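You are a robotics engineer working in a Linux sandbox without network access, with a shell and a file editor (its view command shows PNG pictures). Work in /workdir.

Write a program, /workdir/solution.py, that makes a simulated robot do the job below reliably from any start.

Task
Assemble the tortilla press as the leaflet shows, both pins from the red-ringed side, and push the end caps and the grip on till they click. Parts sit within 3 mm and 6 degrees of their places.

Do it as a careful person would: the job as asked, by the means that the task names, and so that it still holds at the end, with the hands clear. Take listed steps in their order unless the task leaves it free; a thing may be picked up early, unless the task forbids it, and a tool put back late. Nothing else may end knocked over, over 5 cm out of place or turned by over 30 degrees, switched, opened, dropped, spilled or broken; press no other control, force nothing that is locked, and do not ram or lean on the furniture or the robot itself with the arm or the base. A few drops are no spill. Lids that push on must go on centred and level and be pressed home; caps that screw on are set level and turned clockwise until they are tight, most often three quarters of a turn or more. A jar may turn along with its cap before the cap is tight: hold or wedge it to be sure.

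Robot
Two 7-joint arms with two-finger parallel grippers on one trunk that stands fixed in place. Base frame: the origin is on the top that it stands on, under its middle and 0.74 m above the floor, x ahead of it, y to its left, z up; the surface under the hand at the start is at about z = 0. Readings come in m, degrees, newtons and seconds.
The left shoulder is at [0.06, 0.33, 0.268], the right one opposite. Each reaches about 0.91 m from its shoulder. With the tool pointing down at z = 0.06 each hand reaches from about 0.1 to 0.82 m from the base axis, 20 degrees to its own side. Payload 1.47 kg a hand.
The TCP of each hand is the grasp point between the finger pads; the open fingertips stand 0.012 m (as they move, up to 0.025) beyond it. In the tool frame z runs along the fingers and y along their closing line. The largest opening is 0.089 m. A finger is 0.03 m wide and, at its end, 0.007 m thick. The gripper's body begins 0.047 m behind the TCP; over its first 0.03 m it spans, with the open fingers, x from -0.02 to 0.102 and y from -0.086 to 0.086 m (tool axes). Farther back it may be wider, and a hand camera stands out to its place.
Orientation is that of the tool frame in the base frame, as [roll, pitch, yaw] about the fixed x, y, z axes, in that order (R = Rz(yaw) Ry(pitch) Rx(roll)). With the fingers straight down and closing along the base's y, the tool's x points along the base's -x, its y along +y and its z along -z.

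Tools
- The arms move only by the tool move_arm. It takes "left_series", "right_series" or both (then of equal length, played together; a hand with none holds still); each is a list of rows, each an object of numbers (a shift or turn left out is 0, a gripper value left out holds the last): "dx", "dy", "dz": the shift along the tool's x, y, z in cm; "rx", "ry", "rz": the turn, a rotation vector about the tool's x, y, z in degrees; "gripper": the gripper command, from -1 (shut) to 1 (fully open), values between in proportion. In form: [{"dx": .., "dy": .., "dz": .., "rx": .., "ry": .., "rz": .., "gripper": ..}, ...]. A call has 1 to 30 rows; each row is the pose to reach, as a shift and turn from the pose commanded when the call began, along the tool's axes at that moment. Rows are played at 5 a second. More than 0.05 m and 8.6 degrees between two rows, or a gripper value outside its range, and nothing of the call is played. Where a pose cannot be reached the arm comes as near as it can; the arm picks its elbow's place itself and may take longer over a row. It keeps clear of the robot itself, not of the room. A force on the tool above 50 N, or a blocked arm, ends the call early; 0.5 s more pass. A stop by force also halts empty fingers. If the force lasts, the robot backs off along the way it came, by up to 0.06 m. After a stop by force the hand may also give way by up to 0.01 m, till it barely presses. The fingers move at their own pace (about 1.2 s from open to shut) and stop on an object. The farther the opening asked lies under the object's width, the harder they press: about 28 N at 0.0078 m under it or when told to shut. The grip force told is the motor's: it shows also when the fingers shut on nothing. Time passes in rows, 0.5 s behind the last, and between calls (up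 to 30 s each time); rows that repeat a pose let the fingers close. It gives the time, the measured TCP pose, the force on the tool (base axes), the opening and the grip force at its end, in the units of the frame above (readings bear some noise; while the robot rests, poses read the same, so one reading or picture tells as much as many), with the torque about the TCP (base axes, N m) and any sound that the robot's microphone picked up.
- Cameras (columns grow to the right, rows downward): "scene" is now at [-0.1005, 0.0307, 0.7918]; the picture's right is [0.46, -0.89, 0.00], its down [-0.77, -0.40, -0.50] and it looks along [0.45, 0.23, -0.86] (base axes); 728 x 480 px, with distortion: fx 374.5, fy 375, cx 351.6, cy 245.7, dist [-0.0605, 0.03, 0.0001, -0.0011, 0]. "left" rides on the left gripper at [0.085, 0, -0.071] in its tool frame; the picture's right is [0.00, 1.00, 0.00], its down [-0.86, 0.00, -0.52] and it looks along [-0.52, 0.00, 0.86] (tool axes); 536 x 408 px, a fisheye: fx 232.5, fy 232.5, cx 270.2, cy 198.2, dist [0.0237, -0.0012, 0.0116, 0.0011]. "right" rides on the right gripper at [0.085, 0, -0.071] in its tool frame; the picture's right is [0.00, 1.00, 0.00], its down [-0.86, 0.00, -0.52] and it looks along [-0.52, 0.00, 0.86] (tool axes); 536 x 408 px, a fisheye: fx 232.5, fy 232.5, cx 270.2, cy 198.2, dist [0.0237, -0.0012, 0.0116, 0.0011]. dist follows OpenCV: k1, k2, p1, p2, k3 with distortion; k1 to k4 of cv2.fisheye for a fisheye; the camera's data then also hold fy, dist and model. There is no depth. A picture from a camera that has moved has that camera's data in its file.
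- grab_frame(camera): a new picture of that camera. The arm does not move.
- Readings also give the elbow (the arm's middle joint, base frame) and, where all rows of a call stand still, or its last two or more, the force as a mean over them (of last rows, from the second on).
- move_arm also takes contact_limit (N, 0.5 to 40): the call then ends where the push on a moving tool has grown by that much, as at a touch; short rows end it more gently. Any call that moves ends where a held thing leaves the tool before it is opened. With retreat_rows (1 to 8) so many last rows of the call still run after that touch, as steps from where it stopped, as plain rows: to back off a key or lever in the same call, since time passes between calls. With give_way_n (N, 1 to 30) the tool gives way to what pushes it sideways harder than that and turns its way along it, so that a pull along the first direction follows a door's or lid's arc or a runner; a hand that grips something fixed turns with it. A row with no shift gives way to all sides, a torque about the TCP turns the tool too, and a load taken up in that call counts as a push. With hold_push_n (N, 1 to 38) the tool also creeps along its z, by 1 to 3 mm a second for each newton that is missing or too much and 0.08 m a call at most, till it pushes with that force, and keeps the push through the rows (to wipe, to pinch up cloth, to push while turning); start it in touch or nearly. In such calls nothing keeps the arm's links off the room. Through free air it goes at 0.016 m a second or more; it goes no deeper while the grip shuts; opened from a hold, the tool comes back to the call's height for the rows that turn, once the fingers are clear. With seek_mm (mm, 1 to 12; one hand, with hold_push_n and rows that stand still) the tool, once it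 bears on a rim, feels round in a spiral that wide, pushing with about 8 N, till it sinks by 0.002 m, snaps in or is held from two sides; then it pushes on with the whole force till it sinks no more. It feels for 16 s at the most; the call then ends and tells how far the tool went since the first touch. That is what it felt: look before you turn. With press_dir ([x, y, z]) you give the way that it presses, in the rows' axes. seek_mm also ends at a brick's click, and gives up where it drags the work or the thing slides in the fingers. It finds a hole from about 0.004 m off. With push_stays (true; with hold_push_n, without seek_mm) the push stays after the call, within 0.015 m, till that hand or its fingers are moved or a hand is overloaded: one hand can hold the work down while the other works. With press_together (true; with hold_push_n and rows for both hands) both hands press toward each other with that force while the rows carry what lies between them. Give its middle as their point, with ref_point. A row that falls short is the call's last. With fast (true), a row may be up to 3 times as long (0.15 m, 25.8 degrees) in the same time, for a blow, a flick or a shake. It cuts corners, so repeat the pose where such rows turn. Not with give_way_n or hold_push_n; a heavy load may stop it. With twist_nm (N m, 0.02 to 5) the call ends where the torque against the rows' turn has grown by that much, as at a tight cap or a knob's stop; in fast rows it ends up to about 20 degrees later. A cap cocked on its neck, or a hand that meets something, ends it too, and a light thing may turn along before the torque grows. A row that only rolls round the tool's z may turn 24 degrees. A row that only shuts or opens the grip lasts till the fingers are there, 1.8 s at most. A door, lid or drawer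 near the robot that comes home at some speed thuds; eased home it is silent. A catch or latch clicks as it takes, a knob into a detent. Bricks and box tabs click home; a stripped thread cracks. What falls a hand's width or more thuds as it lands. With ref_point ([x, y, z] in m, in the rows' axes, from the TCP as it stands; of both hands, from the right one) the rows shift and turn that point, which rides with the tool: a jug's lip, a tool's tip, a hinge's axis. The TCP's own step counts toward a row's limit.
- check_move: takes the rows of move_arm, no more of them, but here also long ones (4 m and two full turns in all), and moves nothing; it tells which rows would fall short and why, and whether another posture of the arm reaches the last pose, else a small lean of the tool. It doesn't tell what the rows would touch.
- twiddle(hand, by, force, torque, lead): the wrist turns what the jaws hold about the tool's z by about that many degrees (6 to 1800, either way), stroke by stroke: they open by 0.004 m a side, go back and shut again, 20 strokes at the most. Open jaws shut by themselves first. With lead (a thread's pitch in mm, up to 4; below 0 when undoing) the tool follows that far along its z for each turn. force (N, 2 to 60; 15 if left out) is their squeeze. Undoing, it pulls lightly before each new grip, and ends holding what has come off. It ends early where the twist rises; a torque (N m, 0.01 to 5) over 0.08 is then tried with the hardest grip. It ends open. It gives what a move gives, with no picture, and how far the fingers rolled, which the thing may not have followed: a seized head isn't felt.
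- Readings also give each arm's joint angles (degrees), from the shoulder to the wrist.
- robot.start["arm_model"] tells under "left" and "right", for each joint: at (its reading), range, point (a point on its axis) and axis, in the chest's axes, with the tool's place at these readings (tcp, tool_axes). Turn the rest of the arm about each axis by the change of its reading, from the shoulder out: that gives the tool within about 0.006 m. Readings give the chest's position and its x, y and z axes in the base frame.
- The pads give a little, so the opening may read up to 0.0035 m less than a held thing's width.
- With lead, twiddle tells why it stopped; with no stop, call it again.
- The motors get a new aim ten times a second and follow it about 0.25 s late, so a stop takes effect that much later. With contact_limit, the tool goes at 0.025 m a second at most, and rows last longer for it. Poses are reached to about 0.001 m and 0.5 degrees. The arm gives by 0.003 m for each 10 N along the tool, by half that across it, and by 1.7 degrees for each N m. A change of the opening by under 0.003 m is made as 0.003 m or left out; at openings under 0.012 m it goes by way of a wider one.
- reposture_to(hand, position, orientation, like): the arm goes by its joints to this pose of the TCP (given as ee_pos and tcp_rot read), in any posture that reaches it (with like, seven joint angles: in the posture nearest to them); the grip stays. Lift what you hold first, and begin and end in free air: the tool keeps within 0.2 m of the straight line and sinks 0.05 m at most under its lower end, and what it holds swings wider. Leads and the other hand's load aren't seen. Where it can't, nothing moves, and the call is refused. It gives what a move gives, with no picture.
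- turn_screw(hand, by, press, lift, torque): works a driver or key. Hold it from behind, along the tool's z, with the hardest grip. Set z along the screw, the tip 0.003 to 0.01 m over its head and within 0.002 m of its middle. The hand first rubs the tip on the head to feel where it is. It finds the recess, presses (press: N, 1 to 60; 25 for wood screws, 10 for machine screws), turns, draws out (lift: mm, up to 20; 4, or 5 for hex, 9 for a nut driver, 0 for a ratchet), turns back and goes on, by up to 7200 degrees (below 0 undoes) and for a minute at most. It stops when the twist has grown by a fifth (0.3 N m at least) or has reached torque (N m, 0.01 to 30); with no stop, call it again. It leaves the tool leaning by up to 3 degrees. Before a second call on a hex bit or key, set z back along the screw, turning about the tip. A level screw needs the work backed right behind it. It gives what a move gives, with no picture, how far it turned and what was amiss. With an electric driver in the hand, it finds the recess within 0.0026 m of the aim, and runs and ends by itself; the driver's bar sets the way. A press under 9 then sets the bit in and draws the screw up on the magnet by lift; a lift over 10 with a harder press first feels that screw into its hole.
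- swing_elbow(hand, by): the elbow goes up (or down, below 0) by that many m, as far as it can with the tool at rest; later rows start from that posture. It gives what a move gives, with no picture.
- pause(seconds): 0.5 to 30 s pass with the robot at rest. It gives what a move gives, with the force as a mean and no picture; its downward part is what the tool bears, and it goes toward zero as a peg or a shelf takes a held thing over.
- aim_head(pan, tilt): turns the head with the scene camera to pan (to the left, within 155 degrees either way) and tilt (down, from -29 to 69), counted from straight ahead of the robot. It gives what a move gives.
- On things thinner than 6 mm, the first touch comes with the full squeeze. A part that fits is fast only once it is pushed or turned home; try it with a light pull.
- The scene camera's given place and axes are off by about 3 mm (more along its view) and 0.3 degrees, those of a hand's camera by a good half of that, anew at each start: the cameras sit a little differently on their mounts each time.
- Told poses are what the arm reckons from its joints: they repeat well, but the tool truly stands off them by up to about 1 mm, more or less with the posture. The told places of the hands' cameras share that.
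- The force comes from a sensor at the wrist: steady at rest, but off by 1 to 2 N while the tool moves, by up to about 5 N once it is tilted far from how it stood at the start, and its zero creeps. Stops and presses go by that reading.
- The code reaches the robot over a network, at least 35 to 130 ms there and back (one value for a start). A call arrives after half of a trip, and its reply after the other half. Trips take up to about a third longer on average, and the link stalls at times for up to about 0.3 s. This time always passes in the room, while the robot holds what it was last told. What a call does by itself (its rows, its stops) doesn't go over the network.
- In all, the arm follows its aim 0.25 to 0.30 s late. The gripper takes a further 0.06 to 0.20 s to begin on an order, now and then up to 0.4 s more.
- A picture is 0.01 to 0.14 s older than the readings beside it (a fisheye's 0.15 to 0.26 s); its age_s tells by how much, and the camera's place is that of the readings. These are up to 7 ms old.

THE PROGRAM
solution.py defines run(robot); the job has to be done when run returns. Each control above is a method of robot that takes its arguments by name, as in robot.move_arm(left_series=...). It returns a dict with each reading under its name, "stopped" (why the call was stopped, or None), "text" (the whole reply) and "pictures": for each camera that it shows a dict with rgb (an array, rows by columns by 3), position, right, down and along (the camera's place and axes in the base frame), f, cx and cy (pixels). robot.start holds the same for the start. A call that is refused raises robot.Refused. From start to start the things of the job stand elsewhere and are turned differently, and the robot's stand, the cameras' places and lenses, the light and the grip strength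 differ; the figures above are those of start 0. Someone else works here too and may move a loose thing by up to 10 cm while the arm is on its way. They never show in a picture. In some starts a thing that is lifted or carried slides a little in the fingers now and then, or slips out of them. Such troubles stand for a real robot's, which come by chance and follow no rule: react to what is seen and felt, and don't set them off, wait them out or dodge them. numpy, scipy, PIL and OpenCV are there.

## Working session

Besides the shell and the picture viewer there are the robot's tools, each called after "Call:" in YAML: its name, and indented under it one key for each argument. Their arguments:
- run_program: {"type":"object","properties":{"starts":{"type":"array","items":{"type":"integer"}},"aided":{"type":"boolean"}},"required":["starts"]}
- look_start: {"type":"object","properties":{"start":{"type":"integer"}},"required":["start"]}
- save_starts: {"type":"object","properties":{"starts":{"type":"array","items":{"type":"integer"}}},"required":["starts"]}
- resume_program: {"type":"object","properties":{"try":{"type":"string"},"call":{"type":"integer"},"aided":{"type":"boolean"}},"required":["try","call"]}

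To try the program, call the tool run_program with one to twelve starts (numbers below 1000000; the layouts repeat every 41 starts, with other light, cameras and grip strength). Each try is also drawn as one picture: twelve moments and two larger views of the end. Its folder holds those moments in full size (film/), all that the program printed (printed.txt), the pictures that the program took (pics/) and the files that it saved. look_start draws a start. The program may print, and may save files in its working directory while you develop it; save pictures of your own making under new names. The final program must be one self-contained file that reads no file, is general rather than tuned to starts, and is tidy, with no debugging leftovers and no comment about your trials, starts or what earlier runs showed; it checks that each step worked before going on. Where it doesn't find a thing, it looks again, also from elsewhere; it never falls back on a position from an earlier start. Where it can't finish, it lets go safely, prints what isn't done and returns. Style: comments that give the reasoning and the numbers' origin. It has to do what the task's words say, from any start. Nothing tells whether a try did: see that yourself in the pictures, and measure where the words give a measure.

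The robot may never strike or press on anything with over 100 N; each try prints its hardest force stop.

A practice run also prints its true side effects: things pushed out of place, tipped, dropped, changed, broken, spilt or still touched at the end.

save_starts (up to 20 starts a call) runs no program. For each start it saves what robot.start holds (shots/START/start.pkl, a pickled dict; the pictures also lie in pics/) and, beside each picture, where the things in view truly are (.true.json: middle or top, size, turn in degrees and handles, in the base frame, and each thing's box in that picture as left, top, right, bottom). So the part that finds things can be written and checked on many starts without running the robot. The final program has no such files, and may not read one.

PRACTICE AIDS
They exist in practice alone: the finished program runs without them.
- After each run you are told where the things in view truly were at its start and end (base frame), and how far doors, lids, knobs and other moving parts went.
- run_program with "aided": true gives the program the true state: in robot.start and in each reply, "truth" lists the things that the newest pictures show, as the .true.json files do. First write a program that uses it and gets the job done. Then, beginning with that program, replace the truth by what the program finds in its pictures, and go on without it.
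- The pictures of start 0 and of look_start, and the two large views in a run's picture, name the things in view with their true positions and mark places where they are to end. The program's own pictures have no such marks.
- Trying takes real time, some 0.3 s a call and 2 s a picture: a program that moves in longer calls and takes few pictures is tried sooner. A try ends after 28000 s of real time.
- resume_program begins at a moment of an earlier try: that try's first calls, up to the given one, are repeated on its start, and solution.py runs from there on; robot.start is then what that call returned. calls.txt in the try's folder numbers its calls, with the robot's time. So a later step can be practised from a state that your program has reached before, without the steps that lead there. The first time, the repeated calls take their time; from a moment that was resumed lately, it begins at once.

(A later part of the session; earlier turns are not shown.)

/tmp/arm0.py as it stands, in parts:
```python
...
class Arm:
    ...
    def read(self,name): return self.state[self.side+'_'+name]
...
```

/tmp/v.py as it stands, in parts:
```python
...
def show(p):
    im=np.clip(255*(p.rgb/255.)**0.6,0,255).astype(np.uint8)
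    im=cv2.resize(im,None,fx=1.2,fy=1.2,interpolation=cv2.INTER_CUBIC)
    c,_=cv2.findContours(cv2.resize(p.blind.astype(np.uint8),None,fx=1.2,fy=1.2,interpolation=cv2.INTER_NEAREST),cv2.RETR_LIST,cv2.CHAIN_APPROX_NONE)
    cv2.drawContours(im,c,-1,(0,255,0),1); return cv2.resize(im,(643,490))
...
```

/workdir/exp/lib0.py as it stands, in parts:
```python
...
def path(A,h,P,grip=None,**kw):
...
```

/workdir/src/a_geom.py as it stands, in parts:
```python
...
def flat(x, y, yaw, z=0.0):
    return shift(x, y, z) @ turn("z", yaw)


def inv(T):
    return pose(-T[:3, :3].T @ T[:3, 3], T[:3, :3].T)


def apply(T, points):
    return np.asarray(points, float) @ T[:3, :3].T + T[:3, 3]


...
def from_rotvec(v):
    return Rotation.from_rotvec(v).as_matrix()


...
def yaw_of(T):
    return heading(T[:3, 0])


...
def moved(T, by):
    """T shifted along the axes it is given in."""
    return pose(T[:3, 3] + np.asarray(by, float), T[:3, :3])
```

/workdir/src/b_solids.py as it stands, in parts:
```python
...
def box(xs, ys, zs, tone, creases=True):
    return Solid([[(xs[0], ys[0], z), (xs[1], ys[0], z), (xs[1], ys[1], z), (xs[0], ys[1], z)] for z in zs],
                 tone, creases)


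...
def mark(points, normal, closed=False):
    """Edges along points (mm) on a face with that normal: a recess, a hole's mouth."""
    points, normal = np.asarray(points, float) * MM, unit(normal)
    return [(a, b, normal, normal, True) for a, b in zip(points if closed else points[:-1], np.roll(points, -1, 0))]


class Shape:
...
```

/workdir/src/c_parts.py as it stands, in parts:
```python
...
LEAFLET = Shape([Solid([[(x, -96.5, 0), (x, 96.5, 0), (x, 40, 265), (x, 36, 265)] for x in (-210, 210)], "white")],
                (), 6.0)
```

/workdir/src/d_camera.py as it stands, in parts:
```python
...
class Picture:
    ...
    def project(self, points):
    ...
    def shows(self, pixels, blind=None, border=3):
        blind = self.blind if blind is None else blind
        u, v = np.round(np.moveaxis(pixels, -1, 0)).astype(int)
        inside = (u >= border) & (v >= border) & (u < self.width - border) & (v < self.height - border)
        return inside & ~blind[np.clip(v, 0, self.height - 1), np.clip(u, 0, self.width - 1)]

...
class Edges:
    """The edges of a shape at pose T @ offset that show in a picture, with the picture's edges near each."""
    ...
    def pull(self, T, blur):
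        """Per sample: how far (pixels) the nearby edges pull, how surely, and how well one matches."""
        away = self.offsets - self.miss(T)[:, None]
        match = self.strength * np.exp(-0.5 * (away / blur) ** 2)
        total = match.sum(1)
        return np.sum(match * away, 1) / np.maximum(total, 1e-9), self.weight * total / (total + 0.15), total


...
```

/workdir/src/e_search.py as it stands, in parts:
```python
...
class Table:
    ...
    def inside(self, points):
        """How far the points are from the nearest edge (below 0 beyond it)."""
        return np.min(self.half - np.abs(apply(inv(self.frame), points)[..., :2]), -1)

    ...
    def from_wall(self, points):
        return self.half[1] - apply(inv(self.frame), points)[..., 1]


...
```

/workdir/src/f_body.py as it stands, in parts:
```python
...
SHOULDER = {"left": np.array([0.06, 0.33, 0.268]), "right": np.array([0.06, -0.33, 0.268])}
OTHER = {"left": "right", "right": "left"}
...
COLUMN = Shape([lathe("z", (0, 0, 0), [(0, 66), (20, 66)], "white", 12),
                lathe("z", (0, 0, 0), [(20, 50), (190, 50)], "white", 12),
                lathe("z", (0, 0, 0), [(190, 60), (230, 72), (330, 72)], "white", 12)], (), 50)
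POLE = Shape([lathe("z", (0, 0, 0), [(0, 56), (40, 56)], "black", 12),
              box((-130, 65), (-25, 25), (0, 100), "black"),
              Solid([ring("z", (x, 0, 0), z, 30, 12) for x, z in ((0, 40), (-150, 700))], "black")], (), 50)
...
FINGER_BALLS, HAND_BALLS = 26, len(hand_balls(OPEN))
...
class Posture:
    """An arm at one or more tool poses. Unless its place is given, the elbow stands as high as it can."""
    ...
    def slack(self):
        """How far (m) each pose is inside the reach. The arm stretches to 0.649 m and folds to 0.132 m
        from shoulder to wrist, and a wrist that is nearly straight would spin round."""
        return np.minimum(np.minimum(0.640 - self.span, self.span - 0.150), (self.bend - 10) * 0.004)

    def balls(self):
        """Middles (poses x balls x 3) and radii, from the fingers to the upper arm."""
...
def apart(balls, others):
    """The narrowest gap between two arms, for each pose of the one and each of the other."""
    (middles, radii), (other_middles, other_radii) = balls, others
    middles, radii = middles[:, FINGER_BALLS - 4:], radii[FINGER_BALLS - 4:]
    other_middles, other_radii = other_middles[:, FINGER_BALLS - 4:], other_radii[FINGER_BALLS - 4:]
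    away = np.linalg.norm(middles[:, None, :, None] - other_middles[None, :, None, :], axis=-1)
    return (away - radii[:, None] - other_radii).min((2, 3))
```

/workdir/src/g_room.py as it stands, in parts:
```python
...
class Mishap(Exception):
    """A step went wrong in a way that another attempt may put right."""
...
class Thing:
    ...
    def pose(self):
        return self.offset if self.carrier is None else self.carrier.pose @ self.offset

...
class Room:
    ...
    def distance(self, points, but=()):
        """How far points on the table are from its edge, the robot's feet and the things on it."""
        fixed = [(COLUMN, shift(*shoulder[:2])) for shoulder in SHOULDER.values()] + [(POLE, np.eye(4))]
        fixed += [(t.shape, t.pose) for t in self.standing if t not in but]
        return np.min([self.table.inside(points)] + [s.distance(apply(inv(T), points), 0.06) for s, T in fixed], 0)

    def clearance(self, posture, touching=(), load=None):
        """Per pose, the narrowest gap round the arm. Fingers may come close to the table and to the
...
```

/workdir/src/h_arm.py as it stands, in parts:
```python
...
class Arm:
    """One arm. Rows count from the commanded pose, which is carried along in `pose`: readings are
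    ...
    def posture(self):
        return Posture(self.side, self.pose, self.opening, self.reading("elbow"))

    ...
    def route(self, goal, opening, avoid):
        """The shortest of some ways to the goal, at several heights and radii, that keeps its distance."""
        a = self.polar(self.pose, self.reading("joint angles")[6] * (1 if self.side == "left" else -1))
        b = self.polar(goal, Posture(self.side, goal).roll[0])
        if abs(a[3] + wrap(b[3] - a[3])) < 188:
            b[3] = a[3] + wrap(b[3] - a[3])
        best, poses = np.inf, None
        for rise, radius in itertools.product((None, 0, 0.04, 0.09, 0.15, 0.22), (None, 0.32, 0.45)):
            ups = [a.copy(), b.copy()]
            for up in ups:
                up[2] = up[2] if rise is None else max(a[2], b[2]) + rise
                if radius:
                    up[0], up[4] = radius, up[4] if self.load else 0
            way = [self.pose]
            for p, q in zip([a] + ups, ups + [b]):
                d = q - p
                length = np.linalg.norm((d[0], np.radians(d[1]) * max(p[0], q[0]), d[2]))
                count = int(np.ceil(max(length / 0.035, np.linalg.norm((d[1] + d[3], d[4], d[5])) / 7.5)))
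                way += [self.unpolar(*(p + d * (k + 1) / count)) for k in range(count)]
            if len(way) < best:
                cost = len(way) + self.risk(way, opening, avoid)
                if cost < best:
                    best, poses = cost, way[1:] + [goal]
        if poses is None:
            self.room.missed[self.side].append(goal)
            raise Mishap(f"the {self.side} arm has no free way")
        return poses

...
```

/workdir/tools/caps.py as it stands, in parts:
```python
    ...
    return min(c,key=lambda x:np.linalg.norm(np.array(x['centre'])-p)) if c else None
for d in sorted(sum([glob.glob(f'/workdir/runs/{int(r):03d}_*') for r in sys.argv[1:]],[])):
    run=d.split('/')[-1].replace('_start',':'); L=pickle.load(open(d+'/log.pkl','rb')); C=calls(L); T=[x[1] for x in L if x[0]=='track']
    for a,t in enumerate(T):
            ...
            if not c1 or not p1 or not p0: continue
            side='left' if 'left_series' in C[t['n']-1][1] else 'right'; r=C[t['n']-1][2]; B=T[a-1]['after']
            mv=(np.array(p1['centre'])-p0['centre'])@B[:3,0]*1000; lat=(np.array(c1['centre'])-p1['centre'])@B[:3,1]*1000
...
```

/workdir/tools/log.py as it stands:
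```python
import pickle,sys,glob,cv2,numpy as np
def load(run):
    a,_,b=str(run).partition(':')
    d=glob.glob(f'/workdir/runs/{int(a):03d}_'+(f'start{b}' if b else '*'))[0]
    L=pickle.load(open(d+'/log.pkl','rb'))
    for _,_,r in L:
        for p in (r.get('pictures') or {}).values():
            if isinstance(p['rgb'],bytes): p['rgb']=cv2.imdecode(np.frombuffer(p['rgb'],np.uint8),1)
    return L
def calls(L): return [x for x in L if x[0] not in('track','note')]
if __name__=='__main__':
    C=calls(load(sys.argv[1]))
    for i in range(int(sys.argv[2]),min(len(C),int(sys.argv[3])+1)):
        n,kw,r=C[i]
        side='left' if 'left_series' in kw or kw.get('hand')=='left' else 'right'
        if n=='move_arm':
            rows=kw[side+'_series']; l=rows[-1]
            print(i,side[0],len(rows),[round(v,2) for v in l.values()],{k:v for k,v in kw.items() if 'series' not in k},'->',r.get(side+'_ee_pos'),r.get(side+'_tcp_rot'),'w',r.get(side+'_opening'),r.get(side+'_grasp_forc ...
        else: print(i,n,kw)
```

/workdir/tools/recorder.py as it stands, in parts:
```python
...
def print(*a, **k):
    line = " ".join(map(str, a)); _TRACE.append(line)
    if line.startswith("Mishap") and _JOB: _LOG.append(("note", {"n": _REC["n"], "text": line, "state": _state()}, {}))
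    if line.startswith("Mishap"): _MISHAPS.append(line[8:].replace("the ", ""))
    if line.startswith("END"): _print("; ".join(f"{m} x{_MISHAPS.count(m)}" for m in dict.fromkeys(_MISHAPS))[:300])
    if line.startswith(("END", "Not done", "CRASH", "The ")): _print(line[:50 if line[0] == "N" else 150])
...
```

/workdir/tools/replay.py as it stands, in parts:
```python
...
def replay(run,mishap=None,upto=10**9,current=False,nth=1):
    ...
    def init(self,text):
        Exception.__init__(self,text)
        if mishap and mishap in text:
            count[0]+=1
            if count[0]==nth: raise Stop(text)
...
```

```bash
cd /workdir && export OMP_NUM_THREADS=1 OPENBLAS_NUM_THREADS=1; python3 tools/log.py 20:18 182 190 j | cut -c1-260; python3 - <<'EOF'
import sys; sys.path.insert(0,'/workdir/tools')
from log import *
C=calls(load('20:18')); ims=[]
for i in range(170,200):
    t=C[i][2].get('truth'); t=(t.get('things') if isinstance(t,dict) else t) or []
    l=[(x['centre'],x['yaw'],x['tilt']) for x in t if x['name']=='leaflet']
    if l: print(i,C[i][0],l, [k for k in C[i][2] if k not in C[5][2]])
    if C[i][0]=='grab_frame' and C[i][1]['camera']=='scene': ims.append((i,C[i][2]['pictures']['scene']['rgb']))
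for i in range(200,260):
    if C[i][0]=='grab_frame' and C[i][1]['camera']=='scene': ims.append((i,C[i][2]['pictures']['scene']['rgb']))
print([i for i,_ in ims]); print(C[187][2]['text'][:600])
cv2.imwrite('/tmp/show.png',np.hstack([im for _,im in ims[:2]])[...,::-1])
EOF
```

```text
182 grab_frame {'camera': 'left'}
183 l 13 [0.16, 0.12, 5.31, -0.21, -0.3, 0.13] {'contact_limit': 6} -> [0.3667, 0.6103, 0.028] [-179.9, 0.2, 1.2] w 0.0265 0.0 F [-0.2, -0.4, -0.1] 342.6   [69.5, -31.6, -114.5, 137.0, -48.7, 39.7, -6.3]
184 l 1 [0.0, 0.0, 0.0, 0.0, 0.0, 0.0, -1.0] {} -> [0.3667, 0.6102, 0.0278] [-179.9, 0.2, 1.2] w 0.0119 26.6 F [-0.3, -0.8, 0.0] 343.8   [69.5, -31.6, -114.5, 137.0, -48.7, 39.7, -6.3]
185 l 1 [0.0, 0.0, 0.0, 0.0, 0.0, 0.0] {} -> [0.3667, 0.6102, 0.0278] [-179.9, 0.2, 1.2] w 0.0119 26.0 F [0.0, -0.4, 0.2] 344.7   [69.5, -31.6, -114.5, 137.0, -48.7, 39.7, -6.3]
186 l 4 [0.0, 0.0, -4.5, 0.0, 0.0, 0.0] {} -> [0.3666, 0.61, 0.0729] [-179.9, 0.1, 1.2] w 0.0119 25.8 F [0.0, -0.6, -1.2] 346.1   [59.0, -27.5, -101.7, 137.2, -40.5, 44.6, -11.6]
187 l 19 [-4.09, 50.69, -4.03, -0.0, 0.0, -0.01] {} -> [0.3363, 0.1024, 0.1125] [-180.0, 0.0, 0.9] w 0.0119 26.0 F [0.0, -0.6, -0.9] 350.6   [92.0, -17.2, -53.3, 148.7, -20.1, 43.5, 55.6]
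188 grab_frame {'camera': 'left'}
189 l 4 [-0.05, 0.04, 0.65, 0.09, -0.38, -0.54] {'contact_limit': 5} -> [0.3368, 0.1021, 0.1066] [-179.7, 0.5, 1.9] w 0.0119 25.7 F [-0.2, -0.5, -1.1] 352.3   [92.7, -15.4, -54.2, 148.5, -18.2, 42.7, 55.2]
190 grab_frame {'camera': 'left'}
170 grab_frame [([0.584, 0.25, 0.133], -90.0, 0)] ['taken']
171 move_arm [([0.584, 0.25, 0.133], -90.0, 0)] ["left joints allow a turn about the tool's z of"]
172 grab_frame [([0.584, 0.25, 0.133], -90.0, 0)] ['taken']
173 move_arm [([0.584, 0.25, 0.133], -90.0, 0)] ["left joints allow a turn about the tool's z of"]
174 move_arm [([0.584, 0.25, 0.133], -90.0, 0)] ['left_mean force', 'right_mean force', "left joints allow a turn about the tool's z of", 'heard']
175 move_arm [([0.584, 0.25, 0.133], -90.0, 0)] ['left_mean force', 'right_mean force', "left joints allow a turn about the tool's z of"]
176 move_arm [([0.584, 0.25, 0.133], -90.0, 0)] ["left joints allow a turn about the tool's z of"]
177 move_arm [([0.584, 0.25, 0.133], -90.0, 0)] ['left_mean force', 'right_mean force', "left joints allow a turn about the tool's z of"]
178 move_arm [([0.584, 0.25, 0.133], -90.0, 0)] ["left joints allow a turn about the tool's z of"]
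179 aim_head [([0.584, 0.25, 0.133], -90.0, 0)] []
180 grab_frame [([0.584, 0.25, 0.133], -90.0, 0)] ['taken']
181 move_arm [([0.584, 0.25, 0.133], -90.0, 0)] ["left joints allow a turn about the tool's z of"]
182 grab_frame [([0.584, 0.25, 0.133], -90.0, 0)] ['taken']
183 move_arm [([0.584, 0.25, 0.133], -90.0, 0)] ["left joints allow a turn about the tool's z of"]
184 move_arm [([0.584, 0.25, 0.133], -90.0, 0)] ['left_mean force', 'right_mean force', "left joints allow a turn about the tool's z of"]
185 move_arm [([0.584, 0.25, 0.133], -90.0, 0)] ['left_mean force', 'right_mean force', "left joints allow a turn about the tool's z of"]
186 move_arm [([0.584, 0.25, 0.133], -90.0, 0)] ["left joints allow a turn about the tool's z of"]
187 move_arm [([0.581, -0.003, 0.133], -81.0, 0)] ["left joints allow a turn about the tool's z of"]
188 grab_frame [([0.581, -0.003, 0.133], -81.0, 0)] ['taken']
189 move_arm [([0.581, -0.003, 0.133], -81.0, 0)] ["left joints allow a turn about the tool's z of"]
190 grab_frame [([0.581, -0.003, 0.133], -81.0, 0)] ['taken']
191 move_arm [([0.581, -0.003, 0.133], -81.0, 0)] ['left_mean force', 'right_mean force', "left joints allow a turn about the tool's z of"]
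192 move_arm [([0.581, -0.003, 0.133], -81.0, 0)] ["left joints allow a turn about the tool's z of", 'stopped in row 10 (left hand)']
193 move_arm [([0.581, -0.003, 0.133], -81.0, 0)] ['left_mean force', 'right_mean force', "left joints allow a turn about the tool's z of"]
194 move_arm [([0.581, -0.003, 0.133], -81.0, 0)] ["left joints allow a turn about the tool's z of"]
195 grab_frame [([0.581, -0.003, 0.133], -81.0, 0)] ['taken']
196 aim_head [([0.581, -0.003, 0.133], -81.0, 0)] []
197 grab_frame [([0.581, -0.003, 0.133], -81.0, 0)] ['taken']
198 move_arm [([0.581, -0.003, 0.133], -81.0, 0)] ["left joints allow a turn about the tool's z of"]
199 grab_frame [([0.581, -0.003, 0.133], -81.0, 0)] ['taken']
[170, 180, 197, 222]
time_s: 350.6
left_ee_pos: [0.3363, 0.1024, 0.1125]
left_tcp_rot: [-180.0, 0.0, 0.9]
left_wrist_force: [0.0, -0.6, -0.9]
left_ft_torque: [0.1, -0.02, 0.02]
left_opening: 0.0119
left_grasp_force: 26.0
left_joint angles: [92.0, -17.2, -53.3, 148.7, -20.1, 43.5, 55.6]
left_elbow: [0.1039, 0.385, 0.5571]
right_ee_pos: [0.3191, -0.3311, 0.2784]
right_tcp_rot: [179.9, -0.2, 17.9]
right_wrist_force: [0.2, -0.1, 0.4]
right_ft_torque: [0.02, 0.02, 0.01]
right_opening: 0.0332
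right_grasp_force: 0.0
right_joint angles: [-3.3, -44.8, 2.2, 145.6, 1.6, 79.0, -19.9]
right_elbow: [-0.109, -0.318, 0.5131]
left
```

View /tmp/show.png

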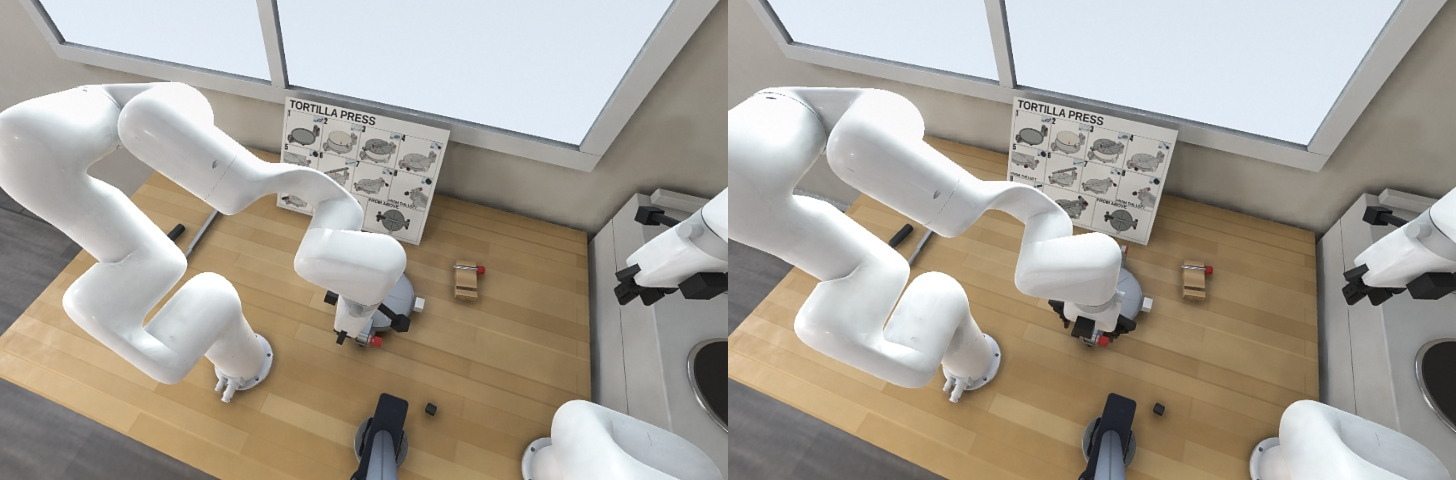

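```bash
cd /workdir && export OMP_NUM_THREADS=1 OPENBLAS_NUM_THREADS=1; cat > tools/leaf.py <<'EOF'
"""Gaps between hand balls and the true leaflet along all calls; those where it moved."""
import sys; sys.path.insert(0,'/workdir/tools')
from held import *
def things(r):
    t=r.get('truth'); return (t.get('things') if isinstance(t,dict) else t) or []
def leaf(r):
    l=[x for x in things(r) if x['name']=='leaflet']; return l[0] if l else None
def P(r,side): return pose(r[side+'_ee_pos'],Rotation.from_euler('xyz',r[side+'_tcp_rot'],True).as_matrix())
BOX=Shape([box((-210,210),(-96.5,96.5),(0,265),'white')],(),50)
rows=[]
for d in sorted(sum([glob.glob(f'/workdir/runs/{int(r):03d}_*') for r in sys.argv[1:]],[])):
    run=d.split('/')[-1].replace('_start',':'); L=pickle.load(open(d+'/log.pkl','rb')); C=calls(L); last={}; l0=None
    for i,(n,kw,r) in enumerate(C):
        l1=leaf(r)
        if n=='move_arm' and l0 and l1:
            side='left' if 'left_series' in kw else 'right'
            T0=last[side]; W=[T0@pose(np.array([x['dx'],x['dy'],x['dz']])/100,from_rotvec(np.radians([x['rx'],x['ry'],x['rz']]))) for x in kw[side+'_series']]
            m,rad=Posture(side,W,r[side+'_opening']).balls(); F=flat(*l0['centre'][:2],l0['yaw'])
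            q=apply(inv(F),m); g=LEAFLET.distance(q,rad+0.1)-rad; b=BOX.distance(q,rad+0.1)-rad
            mv=np.subtract(l1['centre'],l0['centre'])[:2]; k=np.unravel_index(g.argmin(),g.shape)
            rows.append((g.min(),b.min(),np.linalg.norm(mv),f"{run} #{i} {side[0]} w={r[side+'_opening']*1000:.0f} gap {g.min()*1000:.0f} ball {k[1]} row {k[0]}/{len(W)} at {np.round(q[k]*1000)} box {b.min()*1000:.0f} moved {np.round(mv*1000)} hand went {np.round((W[-1]-T0)[:2,3]*1000)} {r.get('stopped') or ''}"[:170]))
        for side in SHOULDER:
            if side+'_ee_pos' in r: last[side]=P(r,side)
        l0=l1 or l0
print(l0)
for r in rows:
    if r[2]>0.0025: print('MOVED',r[3])
for r in sorted(rows)[:8]: print(r[3])
for r in sorted(rows,key=lambda r:r[1])[:4]: print('B',r[3])
EOF
python3 tools/leaf.py 17 18 19 20
```

```text
{'name': 'leaflet', 'centre': [0.585, 0.044, 0.133], 'size': [0.42, 0.193, 0.265], 'yaw': -43.0, 'tilt': 0, 'foot_top_z': [0.0, 0.265]}
MOVED 018:2 #102 l w=12 gap 4 ball 34 row 3/14 at [-241.  -53.  159.] box -56 moved [ -2. -81.] hand went [-127. -374.] 
MOVED 018:9 #107 r w=20 gap -15 ball 28 row 6/26 at [208. -38. 145.] box -77 moved [ 3. 71.] hand went [-189.  530.] 
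MOVED 019:17 #340 l w=89 gap -8 ball 13 row 0/8 at [-202.  -55.   75.] box -62 moved [2. 4.] hand went [-95. 179.] 
MOVED 019:3 #77 l w=45 gap 3 ball 1 row 23/28 at [ -5. -96.  18.] box -38 moved [ 6. -4.] hand went [131. -87.] 
MOVED 020:18 #187 l w=12 gap 7 ball 34 row 7/19 at [-122.  -54.  162.] box -70 moved [  -3. -253.] hand went [ -30. -508.] 
MOVED 020:18 #336 r w=36 gap 62 ball 29 row 16/18 at [-102. -106.  181.] box -23 moved [2. 2.] hand went [ 98. 411.] 
018:9 #107 r w=20 gap -15 ball 28 row 6/26 at [208. -38. 145.] box -77 moved [ 3. 71.] hand went [-189.  530.] 
019:17 #70 r w=88 gap -13 ball 34 row 10/24 at [-58. -37. 152.] box -87 moved [0. 0.] hand went [ 398. -568.] 
019:17 #340 l w=89 gap -8 ball 13 row 0/8 at [-202.  -55.   75.] box -62 moved [2. 4.] hand went [-95. 179.] 
020:28 #59 l w=30 gap -6 ball 29 row 11/17 at [-227.  -20.  200.] box -60 moved [0. 0.] hand went [-42. 420.] 
019:3 #202 r w=89 gap -6 ball 34 row 12/30 at [-39. -27. 189.] box -98 moved [0. 0.] hand went [  0. -32.] 
019:17 #198 r w=89 gap -5 ball 13 row 8/10 at [-171.  -64.   63.] box -53 moved [2. 1.] hand went [92.  6.] 
019:17 #217 r w=89 gap -2 ball 13 row 8/9 at [-171.  -68.   62.] box -53 moved [1. 0.] hand went [92.  7.] 
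019:17 #325 l w=89 gap -1 ball 13 row 8/10 at [-172.  -69.   63.] box -52 moved [0. 0.] hand went [92.  6.] 
B 019:3 #202 r w=89 gap -6 ball 34 row 12/30 at [-39. -27. 189.] box -98 moved [0. 0.] hand went [  0. -32.] 
B 019:17 #70 r w=88 gap -13 ball 34 row 10/24 at [-58. -37. 152.] box -87 moved [0. 0.] hand went [ 398. -568.] 
B 019:3 #184 r w=33 gap 6 ball 34 row 6/28 at [178. -45. 180.] box -78 moved [0. 0.] hand went [-348. -468.] 
B 018:6 #185 r w=21 gap 3 ball 34 row 14/28 at [114. -47. 169.] box -77 moved [0. 0.] hand went [ 50. 632.] 
```

```bash
cd /workdir && export OMP_NUM_THREADS=1 OPENBLAS_NUM_THREADS=1; cat > /tmp/lf2.py <<'EOF'
import sys; sys.path.insert(0,'/workdir/tools')
from held import *
def things(r):
    t=r.get('truth'); return (t.get('things') if isinstance(t,dict) else t) or []
ims=[]
for d in sorted(glob.glob('/workdir/runs/019_*')+glob.glob('/workdir/runs/020_*')):
    run=d.split('/')[-1].replace('_start',':'); L=pickle.load(open(d+'/log.pkl','rb')); C=calls(L)
    l=[x for c in C[:12] for x in things(c[2]) if x['name']=='leaflet'][0]; F=flat(*l['centre'][:2],l['yaw']); out=[]
    for x in L:
        if x[0]=='track':
            E=inv(F)@dict(x[1]['screens'])['leaflet']; s='(%.0f %.0f %.1f)'%(E[0,3]*1000,E[1,3]*1000,yaw_of(E))
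            if s not in out[-1:]: out.append(s)
    print(run,*out[:6])
    if run in('020:18','020:27','019:12','020:25'):
        C=calls(load(run)); i=[i for i,c in enumerate(C) if c[0]=='grab_frame' and c[1]['camera']=='scene'][3]
        p=Picture(C[i][2]['pictures']['scene']); c=p.project(apply(F,(0,0,0.12))); h=115; z=600/(2*h); M=np.array([[z,0,-z*(c[0]-h)],[0,z,-z*(c[1]-h)]])
        im=cv2.warpAffine(p.rgb,M,(600,600),flags=cv2.INTER_CUBIC)
        for u in Edges(p,LEAFLET,F,2).pixels@M[:,:2].T+M[:,2]: cv2.circle(im,(int(round(u[0])),int(round(u[1]))),1,(255,0,0),-1)
        ims.append(im[50:550])
cv2.imwrite('/tmp/show.png',np.vstack([np.hstack(ims[:2]),np.hstack(ims[2:4])])[...,::-1])
EOF
python3 /tmp/lf2.py
```

```text
019:11 (2 9 -1.4) (3 23 -0.8) (1 5 -0.2) (-49 6 -0.1)
019:12 (-4 6 2.4)
019:13 (1 2 -1.3)
019:14 (1 2 0.0)
019:15 (-0 24 -0.5)
019:17 (6 -1 -0.3) (12 20 -0.9)
019:3 (2 10 2.1) (2 20 -0.4) (4 26 -0.2)
019:4 (-2 3 -1.0)
020:18 (-1 25 0.3) (-95 57 0.3) (7 79 -0.1) (55 80 -0.3)
020:19 (0 5 -0.5) (-4 19 -0.4)
020:20 (-3 10 1.7) (-5 18 -0.0)
020:21 (6 14 -0.1)
020:23 (-4 5 1.8) (-5 12 0.3)
020:24 (-3 8 0.1) (-13 26 -0.3) (-3 7 0.0)
020:25 (5 17 0.2) (3 5 0.3) (5 17 0.2)
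020:26 (-2 5 0.0) (-5 20 0.3)
020:27 (-0 -0 -0.5)
020:28 (2 7 -0.1) (4 22 -0.0)
```

View /tmp/show.png

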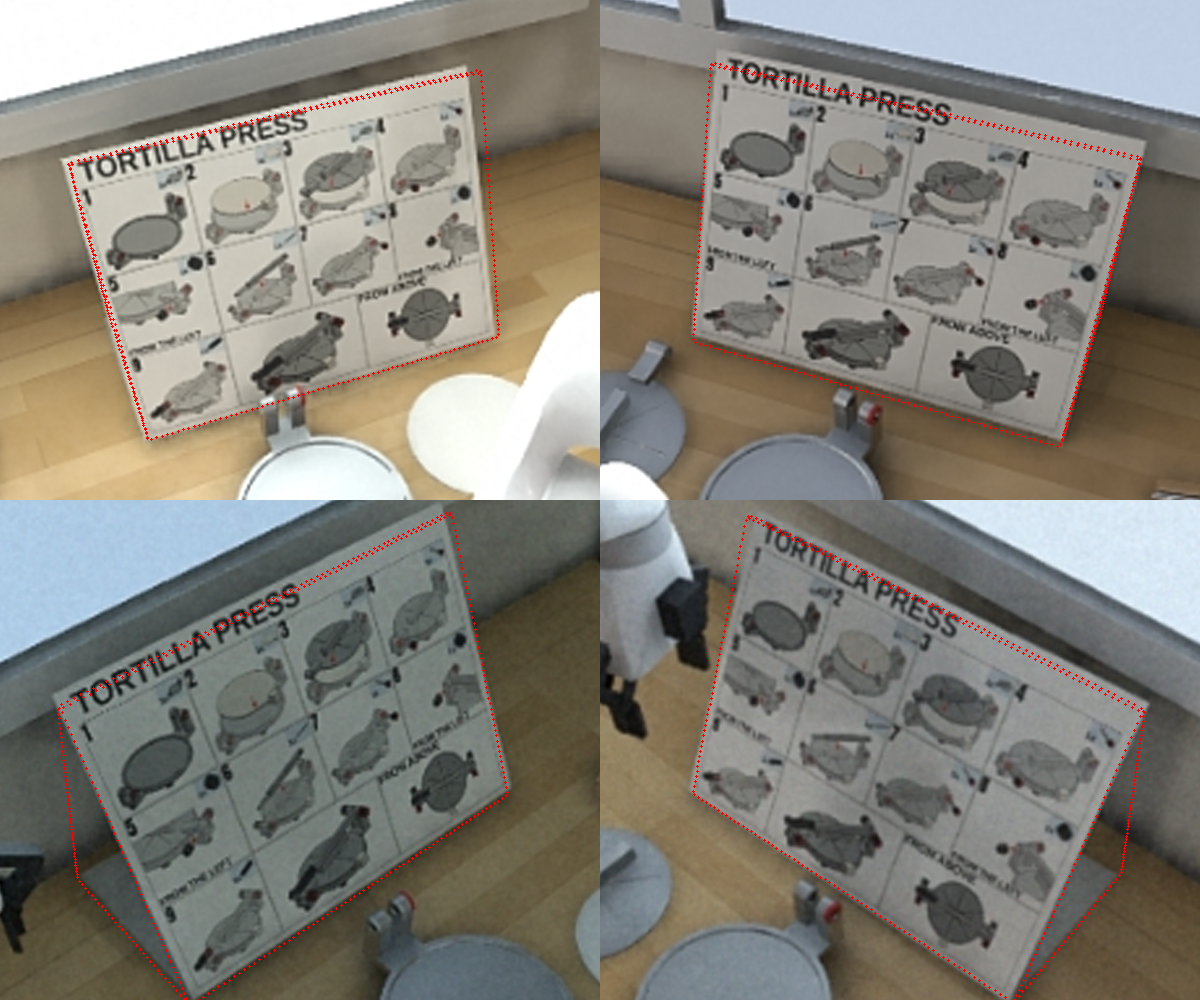

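```bash
cd /workdir && export OMP_NUM_THREADS=1 OPENBLAS_NUM_THREADS=1; cat > /tmp/lf3.py <<'EOF'
import sys; sys.path.insert(0,'/workdir/tools')
from held import *
def things(r):
    t=r.get('truth'); return (t.get('things') if isinstance(t,dict) else t) or []
D=[]
for d in sorted(glob.glob('/workdir/runs/019_*')+glob.glob('/workdir/runs/020_*')):
    run=d.split('/')[-1].replace('_start',':'); L=pickle.load(open(d+'/log.pkl','rb')); C=calls(L)[:40]
    l=[x for c in C[:12] for x in things(c[2]) if x['name']=='leaflet'][0]; F=flat(*l['centre'][:2],l['yaw'])
    for c in C:
        if c[0]=='grab_frame':
            p=dict(c[2]['pictures'][c[1]['camera']]); p['rgb']=cv2.imdecode(np.frombuffer(p['rgb'],np.uint8),1); p=Picture(p)
            if p.shows(p.project(apply(F,np.array([(0,-0.05,0.08)]))),border=30).all(): D.append((p,F,c[1]['camera']))
print(len(D),sum(k=='scene' for *_,k in D))
def sc(segs,kinds):
    S=Shape([],[e for s in segs for e in mark(s,(0,-1,0.6))],6); t=n=0
    for p,F,k in D:
        if (k=='scene') in kinds:
            e=Edges(p,S,F,3)
            if len(e.index): t+=e.weight@np.minimum(e.pull(F,1.2)[2],1.5); n+=e.weight.sum()
    return t/n
for kinds in([True],[False]):
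    print('top',[(y,z,round(sc([[(-205,y,z),(205,y,z)]],kinds),2)) for z in(265,) for y in range(44,76,4)])
    print('bottom',[(y,round(sc([[(-205,y,2),(205,y,2)]],kinds),2)) for y in range(-104,-86,2)])
for y1 in (52,58,64): print('sides',y1,[(w,round(sc([[(s*w,-96,2),(s*w,y1,265)] for s in(1,-1)],[True,False]),2)) for w in (206,208,210,212)])
EOF
python3 /tmp/lf3.py; sed -n '/^class Table/,/^def find_leaflet/p' src/e_search.py
```

```text
136 88
top [(44, 265, np.float64(0.67)), (48, 265, np.float64(0.79)), (52, 265, np.float64(0.87)), (56, 265, np.float64(0.86)), (60, 265, np.float64(0.8)), (64, 265, np.float64(0.61)), (68, 265, np.float64(0.39)), (72, 265, np.float64(0.26))]
bottom [(-104, np.float64(0.52)), (-102, np.float64(0.61)), (-100, np.float64(0.7)), (-98, np.float64(0.8)), (-96, np.float64(0.9)), (-94, np.float64(0.98)), (-92, np.float64(1.0)), (-90, np.float64(0.93)), (-88, np.float64(0.78))]
class Table:
    """The top: the rectangle that holds the most wood and the least of anything else."""

    def __init__(self, pictures):
        plan = Plan(pictures, shift(0.3, 0, 0), (1.2, 1.2), 6 * MM)
        # Things on the table hide much of it, so what isn't wood counts for less.
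        votes = np.where(plan.seen, np.where(plan.colours[..., NOT_WOOD] < 0.3, 1.0, -0.25), -0.01)
        middle, most = len(votes) // 2, -np.inf
        for angle in range(90):
            turned = cv2.warpAffine(votes, cv2.getRotationMatrix2D((middle, middle), angle, 1), votes.shape,
                                    borderValue=-1)
            rows = slice(middle - 40, middle + 40)
            for _ in range(3):
                columns = best_run(turned[rows].sum(0))
                rows = best_run(turned[:, columns].sum(1))
            if turned[rows, columns].sum() > most:
                most = turned[rows, columns].sum()
                ends = (np.array([[columns.start, rows.start], [columns.stop, rows.stop]]) - middle - 0.5) * plan.cell
                self.frame = plan.frame @ turn("z", angle) @ shift(*ends.mean(0))
                self.half = (ends[1] - ends[0]) / 2

    def inside(self, points):
        """How far the points are from the nearest edge (below 0 beyond it)."""
        return np.min(self.half - np.abs(apply(inv(self.frame), points)[..., :2]), -1)

    def face(self, leaflet):
        """Turns the frame's y to the wall, which is behind the leaflet."""
        quarters = round(wrap(yaw_of(leaflet) - yaw_of(self.frame)) / 90)
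        self.frame, self.half = self.frame @ turn("z", 90 * quarters), np.roll(self.half, quarters)

    def from_wall(self, points):
        return self.half[1] - apply(inv(self.frame), points)[..., 1]


def find_leaflet(pictures, table):Traceback (most recent call last):
  File "/tmp/lf3.py", line 22, in <module>
    print('top',[(y,z,round(sc([[(-205,y,z),(205,y,z)]],kinds),2)) for z in(265,) for y in range(44,76,4)])
                            ~~^^^^^^^^^^^^^^^^^^^^^^^^^^^^^^^^
  File "/tmp/lf3.py", line 20, in sc
    return t/n
           ~^~
ZeroDivisionError: division by zero
```

```bash
cd /workdir && export OMP_NUM_THREADS=1 OPENBLAS_NUM_THREADS=1; cat > tools/why.py <<'EOF'
"""why.py RUN:start [nth]: why a route failed."""
import sys; sys.path.insert(0,'/workdir/tools')
from replay import *
ns,job,fr=replay(sys.argv[1],'no free way',nth=int(sys.argv[2]) if len(sys.argv)>2 else 1); globals().update(ns)
f=fr['route']; arm=f['self']; room=job.room; print(list(fr)[3:],'a',f['a'],'b',f['b'],'avoid',f['avoid'],'load',arm.load and arm.load.name)
def parts(way):
    post=Posture(arm.side,way,f['opening']); m,r=post.balls(); out={}
    for t in room.standing: out[t.name]=np.minimum(out.get(t.name,9),(t.shape.distance(apply(inv(t.pose),m),r+0.05)-r).min(1))
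    out['pole']=(POLE.distance(m,r+0.05)-r).min(1); out['wall']=(room.table.from_wall(m)-r).min(1)
    out['beside']=(np.maximum(room.table.inside(m[:,:HAND_BALLS]),m[:,:HAND_BALLS,2]-room.BESIDE)-r[:HAND_BALLS]).min(1)
    for s in SHOULDER: out['col'+s[0]]=(COLUMN.distance(m[:,:HAND_BALLS]-SHOULDER[s]*(1,1,0),r[:HAND_BALLS]+0.05)-r[:HAND_BALLS]).min(1)
    out['shoulder']=(np.linalg.norm(m-SHOULDER[OTHER[arm.side]],axis=-1)-r-0.127).min(1)
    out['other']=apart(post.balls(),arm.other.posture.balls())[:,0]-0.02 if f['avoid'] else np.ones(len(way)); out['slack']=post.slack(); out['all']=room.clearance(post,load=arm.load)
    return out
old=Arm.risk
def risk(self,way,opening,avoid):
    o=parts(way); print(len(way),' '.join(f"{k}:{v.min()*1000:.0f}@{v.argmin()}({v[0]*1000:.0f},{v[-1]*1000:.0f})" for k,v in o.items() if v.min()<0.008)); return old(self,way,opening,avoid)
Arm.risk=risk; Mishap.__init__=lambda s,t:None
try: arm.route(f['goal'],f['opening'],f['avoid'])
except Mishap: pass
EOF
for s in 20 25 27 28; do python3 tools/why.py 20:$s | awk 'NR<=2 || NR%3==0' | cut -c1-200; done
```

```text
stopped at call 107 the left arm has no free way
stopped at call 6 the left arm has no free way
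stopped at call 6 the right arm has no free way
stopped at call 6 the left arm has no free way
```

```bash
cd /workdir && export OMP_NUM_THREADS=1 OPENBLAS_NUM_THREADS=1; sed -i 's/globals().update(ns)/globals().update({k:v for k,v in ns.items() if k not in("print","__name__")})/' tools/why.py; python3 - <<'EOF'
p='/workdir/tools/replay.py'; t=open(p).read()
t=t.replace("if mishap and mishap in text:","if mishap and mishap in text and not {'view','retire'}&{f.function for f in __import__('inspect').stack(0)}:")
open(p,'w').write(t)
EOF
for s in 20 25 27 28; do python3 tools/why.py 20:$s | awk 'NR<=2 || NR%3==0' | cut -c1-200; done
```

```text
stopped at call 168 the right arm has no free way
['insert_pin', 'fetch', 'pick', 'go', 'route', 'init'] a [  0.26 135.     0.28 -90.     0.    -0.  ] b [  0.426 -40.714   0.084 136.59   12.     -0.   ] avoid False load None
40 leaflet:-21@30(252,169) pole:-41@7(31,176) all:-41@7(31,48)
45 pole:-35@6(31,176) all:-35@6(31,48)
48 pole:-34@8(31,176) all:-34@8(31,48)
51 pole:-28@9(31,176) all:-28@9(31,48)
54 pole:-22@10(31,176) all:-22@10(31,48)
58 pole:-14@12(31,176) all:-14@12(31,48)
stopped at call 214 the left arm has no free way
['push_grip', 'go', 'route', 'init'] a [   0.26  -135.       0.28   -75.263    0.      -0.   ] b [  0.515 -41.477   0.131  -1.808 -12.     -0.   ] avoid True load None
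27 pole:-49@7(51,133) other:4@20(293,89) all:-49@7(33,32)
32 pole:-47@5(51,133) other:-1@18(293,89) all:-47@5(33,32)
35 pole:-53@7(51,133) other:3@19(293,89) all:-53@7(33,32)
37 pole:-48@10(51,133) all:-48@10(33,32)
41 pole:-47@12(51,133) all:-47@12(33,32)
45 pole:-52@14(51,133) all:-52@14(33,32)
stopped at call 284 the right arm has no free way
['push_grip', 'go', 'route', 'init'] a [  0.26  135.      0.28  -54.295   0.     -0.   ] b [  0.513  43.549   0.131   3.747 -12.     -0.   ] avoid True load None
26 pole:-56@8(19,131) other:-23@18(238,76) all:-56@8(19,32)
31 pole:-51@7(19,131) other:-30@16(238,76) all:-51@7(19,32)
34 pole:-47@9(19,131) other:-27@17(238,76) all:-47@9(19,32)
36 pole:-43@6(19,131) other:-9@16(238,76) all:-43@6(19,32)
40 pole:-51@12(19,131) all:-51@12(19,32)
44 pole:-43@14(19,131) all:-43@14(19,32)
stopped at call 206 the left arm has no free way
['push_grip', 'fetch', 'lay', 'go', 'route', 'init'] a [   0.148 -101.096    0.077  -67.687   35.      -0.   ] b [  0.256 -64.282   0.082  19.282  35.     -0.   ] avoid False load grip
18 pole:-33@6(51,72) all:-33@6(36,66)
19 pole:-33@7(51,72) all:-33@7(36,66)
22 pole:-28@7(51,72) all:-28@7(36,66)
24 pole:-22@8(51,72) all:-22@8(36,66)
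28 pole:-13@10(51,72) all:-13@10(36,66)
32 pole:-0@11(51,72) all:-0@11(36,66)
```

```bash
cd /workdir && show(){ n=$(grep -n "$2" runs/$1/trace.txt | head -1 | cut -d: -f1); echo "== $1"; sed -n "$((n>$3?n-$3:1)),$((n+$4))p" runs/$1/trace.txt | cut -c1-140; }; show 020_start24 nowhere 8 5; show 020_start27 nowhere 8 14;  show 020_start27 "quite in" 12 1; show 020_start20 "didn't close" 3 5; show 020_start26 "didn't go onto" 14 36
```

```text
== 020_start24
   #39 track base True 0.70/0.70 n=73 d=(0.4 -0.2 -0.0 | 0.0 0.0 -0.0)
   #40 t=68.8 l lim=5 F=[-0.1, -0.1, -5.3] w=0.0161 
   #41 track plate held True 0.87/0.87 n=288 d=(0.1 -0.0 0.0 | 0.0 0.0 -0.0)
   #41 track base False 0.44/0.48/0.51/0.49 n=90 d=(0.0 0.0 0.0 | 0.0 0.0 0.0)
#41 t=68.8 find base
   #41 search base MISSING
   #43 search base MISSING
   #49 search base MISSING
Mishap: the base is nowhere to be seen
#51 t=80.0 recover 
#52 t=82.0 present left
   #54 track plate held True 0.92/0.92 n=289 d=(0.0 -0.0 -0.1 | 0.1 0.0 0.0)
   #54 track base True 0.75/0.75 n=70 d=(0.4 0.5 -0.0 | 0.0 0.0 -0.0)
   #55 t=85.6 l lim=5 F=[-0.3, -0.3, -5.2] w=0.0161 
== 020_start27
   #44 t=84.4 l lim=5 F=[0.1, -0.4, -4.7] w=0.0161 
   #45 track plate held True 0.89/0.90 n=296 d=(0.0 -0.0 -0.0 | 0.1 -0.0 0.0)
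   #45 track base False 0.44/0.44/0.57/0.40 n=56 d=(0.0 0.0 0.0 | 0.0 0.0 0.0)
#45 t=84.4 find base
   #45 search base MISSING
   #47 search base MISSING
   swing {'hand': 'right', 'by': 0.08633871163760037} [83.2, -68.7, 10.0, 167.2, 9.4, 81.4, 25.5]
   #60 search base MISSING
Mishap: the base is nowhere to be seen
#62 t=116.7 recover 
#63 t=119.0 present left
   #65 track plate held True 0.89/0.89 n=287 d=(-0.0 0.0 -0.1 | -0.0 0.0 0.0)
   #65 track base True 0.74/0.75 n=62 d=(0.2 -0.1 -0.0 | 0.0 0.0 -0.1)
   #66 t=122.9 l lim=5 F=[0.3, 0.0, -4.6] w=0.0161 
   #67 track plate held True 0.90/0.90 n=297 d=(0.1 0.0 0.0 | 0.0 -0.0 0.0)
   #67 track base False 0.42/0.41/0.63/0.40 n=56 d=(0.0 0.0 0.0 | 0.0 0.0 0.0)
#67 t=122.9 find base
   #67 search base MISSING
   #69 search base MISSING
   #79 search base MISSING
Mishap: the base is nowhere to be seen
#81 t=146.7 recover 
#82 t=149.0 lay left
== 020_start27
#93 t=166.6 present left
   #95 track plate held True 0.89/0.89 n=288 d=(-0.4 -0.8 -4.5 | 0.4 -0.0 0.0)
   #95 track base True 0.75/0.75 n=65 d=(-0.1 0.0 -0.0 | 0.0 0.0 0.1)
   #96 t=171.6 l lim=5 F=[0.1, -0.8, -4.8] w=0.0161 
   #97 track plate held True 0.88/0.88 n=298 d=(-0.0 -0.0 -0.2 | 0.3 -0.0 0.0)
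   #97 track base True 0.64/0.63 n=86 d=(0.5 0.3 -0.0 | 0.0 0.0 -0.0)
   #98 t=173.2 l lim=5 F=[-0.1, -0.9, -4.9] w=0.0161 
   #99 t=176.2 l lim=7 F=[0.2, -0.2, -2.9] w=0.0161 TOUCH
   lowered to -0.8
   #102 track base True 0.66/0.66 n=158 d=(-0.2 -3.5 -0.1 | 0.0 0.0 0.1)
   #102 track plate True 0.81/0.81 n=336 d=(0.3 3.9 -0.5 | 0.0 0.0 0.0)
   seated plate False (0.3 3.9 -0.5 | 0.0 0.0 0.0)
Mishap: the plate isn't quite in its place
#104 t=180.5 recover 
== 020_start20
   #34 track plate True 0.81/0.81 n=338 d=(-2.3 -7.8 0.0 | 0.0 0.0 0.1)
   #36 track plate True 0.80/0.80 n=348 d=(0.1 0.5 0.0 | 0.0 0.0 -0.1)
   #37 t=71.8 l lim=6 F=[0.0, -0.1, 0.4] w=0.0296 TOUCH
Mishap: the fingers didn't close on the plate
#41 t=75.1 recover 
#44 t=80.1 inspect plate
   #46 search plate(145.6 56.8 0.0 | 0.0 0.0 -3.9)
   #48 search plate(145.3 56.8 0.0 | 0.0 0.0 -3.7)
#48 t=83.7 pick plate right lean 12 at (145.3 56.8 0.0 | 0.0 0.0 -3.7)
== 020_start26
   #246 track lever True 0.61/0.68 n=91 d=(-2.0 -1.7 0.3 | 0.2 -0.0 0.9)
   #247 t=423.9 l lim=5 F=[-0.5, 0.6, 0.0] w=0.0228 
   #248 track grip held True 1.00/1.00 n=75 d=(-0.0 -0.0 -0.0 | 0.0 0.2 -0.0)
   #248 track base True 0.87/0.87 n=181 d=(-0.1 -0.3 0.1 | 0.0 0.0 0.1)
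   #248 track lever True 0.49/0.49 n=72 d=(0.1 -0.2 0.0 | 0.0 -0.0 -0.1)
   #249 t=425.3 l lim=5 F=[-0.5, 0.7, 0.1] w=0.0228 
   #251 track base True 0.84/0.59 n=161 d=(0.3 -0.7 0.1 | 0.0 0.0 0.2)
   #252 t=432.2 r lim=6 F=[-0.3, 0.0, -0.1] w=0.0348 
   #255 track grip held True 1.00/1.00 n=75 d=(0.0 -0.0 -0.1 | -0.0 0.2 -0.0)
   #255 track base True 0.90/0.90 n=181 d=(-0.3 0.7 0.1 | 0.0 0.0 -0.2)
   #255 track lever True 0.48/0.48 n=72 d=(0.1 -0.1 0.0 | 0.0 -0.0 -0.0)
   #256 t=435.9 l lim=5 F=[-0.3, 0.6, -0.2] w=0.0228 
   #257 t=437.3 l lim=10 F=[-0.5, 0.8, 0.0] w=0.0228 TOUCH
   short by 61.2
Mishap: the grip didn't go onto the lever
#259 t=438.4 recover 
   #260 t=440.6 l lim=10 F=[-0.1, 0.6, -0.2] w=0.0228 
#263 t=444.3 present left
   #265 track grip held True 1.00/1.00 n=75 d=(-0.0 -0.0 -0.2 | -0.0 0.2 -0.0)
   #265 track base True 0.91/0.91 n=165 d=(-0.0 1.2 0.0 | 0.0 0.0 -0.2)
   #265 track lever True 0.59/0.59 n=91 d=(-0.6 0.2 0.0 | 0.0 0.0 0.4)
   #266 t=448.2 l lim=5 F=[-0.4, 0.7, -0.1] w=0.0228 
   #267 track grip held True 1.00/1.00 n=75 d=(0.1 0.0 -0.1 | -0.0 0.1 0.0)
   #267 track base True 0.89/0.88 n=181 d=(0.1 0.0 0.1 | 0.0 0.0 0.0)
   #267 track lever True 0.47/0.50 n=72 d=(0.3 0.3 0.0 | 0.0 -0.0 -0.1)
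   #268 t=449.7 l lim=5 F=[-0.2, 0.7, 0.0] w=0.0228 
   #270 track base True 0.84/0.83 n=172 d=(-0.0 -1.0 0.0 | 0.0 0.0 0.1)
   #271 t=453.9 r lim=6 F=[-0.6, -0.4, -0.1] w=0.0352 
   #274 track grip held True 1.00/1.00 n=75 d=(0.0 -0.0 -0.1 | -0.0 0.1 -0.0)
   #274 track base True 0.88/0.88 n=178 d=(0.0 0.9 0.1 | 0.0 0.0 -0.0)
   #274 track lever True 0.49/0.49 n=72 d=(0.1 0.2 0.0 | 0.0 -0.0 -0.1)
   #275 t=457.5 l lim=5 F=[-0.4, 0.5, -0.2] w=0.0228 
   #276 t=458.8 l lim=10 F=[-0.4, 0.6, -0.1] w=0.0228 TOUCH
   short by 60.6
Mishap: the grip didn't go onto the lever
#278 t=459.9 recover 
   #279 t=462.2 l lim=10 F=[-0.3, 0.6, -0.3] w=0.0228 
#282 t=465.9 lay left
   swing {'hand': 'left', 'by': 0.06870744202541679} [29.0, -11.0, -103.1, 142.9, 4.2, 34.0, -90.4]
   #286 track grip held True 1.00/1.00 n=75 d=(-0.0 -0.0 -0.2 | -0.0 0.1 -0.0)
   #287 t=480.0 l lim=4 F=[-0.7, 0.4, 0.6] w=0.0228 TOUCH
   lowered to 0.5
#289 t=482.6 pick grip left lean 12 at (262.8 694.9 11.0 | 0.0 0.0 -12.7)
   swing {'hand': 'left', 'by': 0.2} [-24.0, -15.9, -49.8, 139.5, -15.2, 51.9, -76.2]
   #292 unwind left [30.3, -13.3, -104.8, 142.7, 0.3, 33.3, -87.7] [-63.6, -10.7, -11.4, 140.3, -2.6, 49.9, -86.1]
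   #294 track grip True 1.00/1.00 n=87 d=(-0.0 0.9 0.0 | 0.0 0.0 -0.1)
   #295 t=491.3 l lim=6 F=[-0.7, 0.8, -0.1] w=0.0365 
#298 t=494.9 present left
   swing {'hand': 'left', 'by': 0.12014169289537896} [59.3, -40.5, 22.5, 170.1, 3.3, 48.9, 91.6]
   #301 track grip held True 1.00/1.00 n=73 d=(-0.2 0.1 0.7 | -0.0 -0.0 0.1)
   #301 track base True 0.89/0.89 n=152 d=(0.5 2.1 0.1 | 0.0 0.0 -0.2)
```

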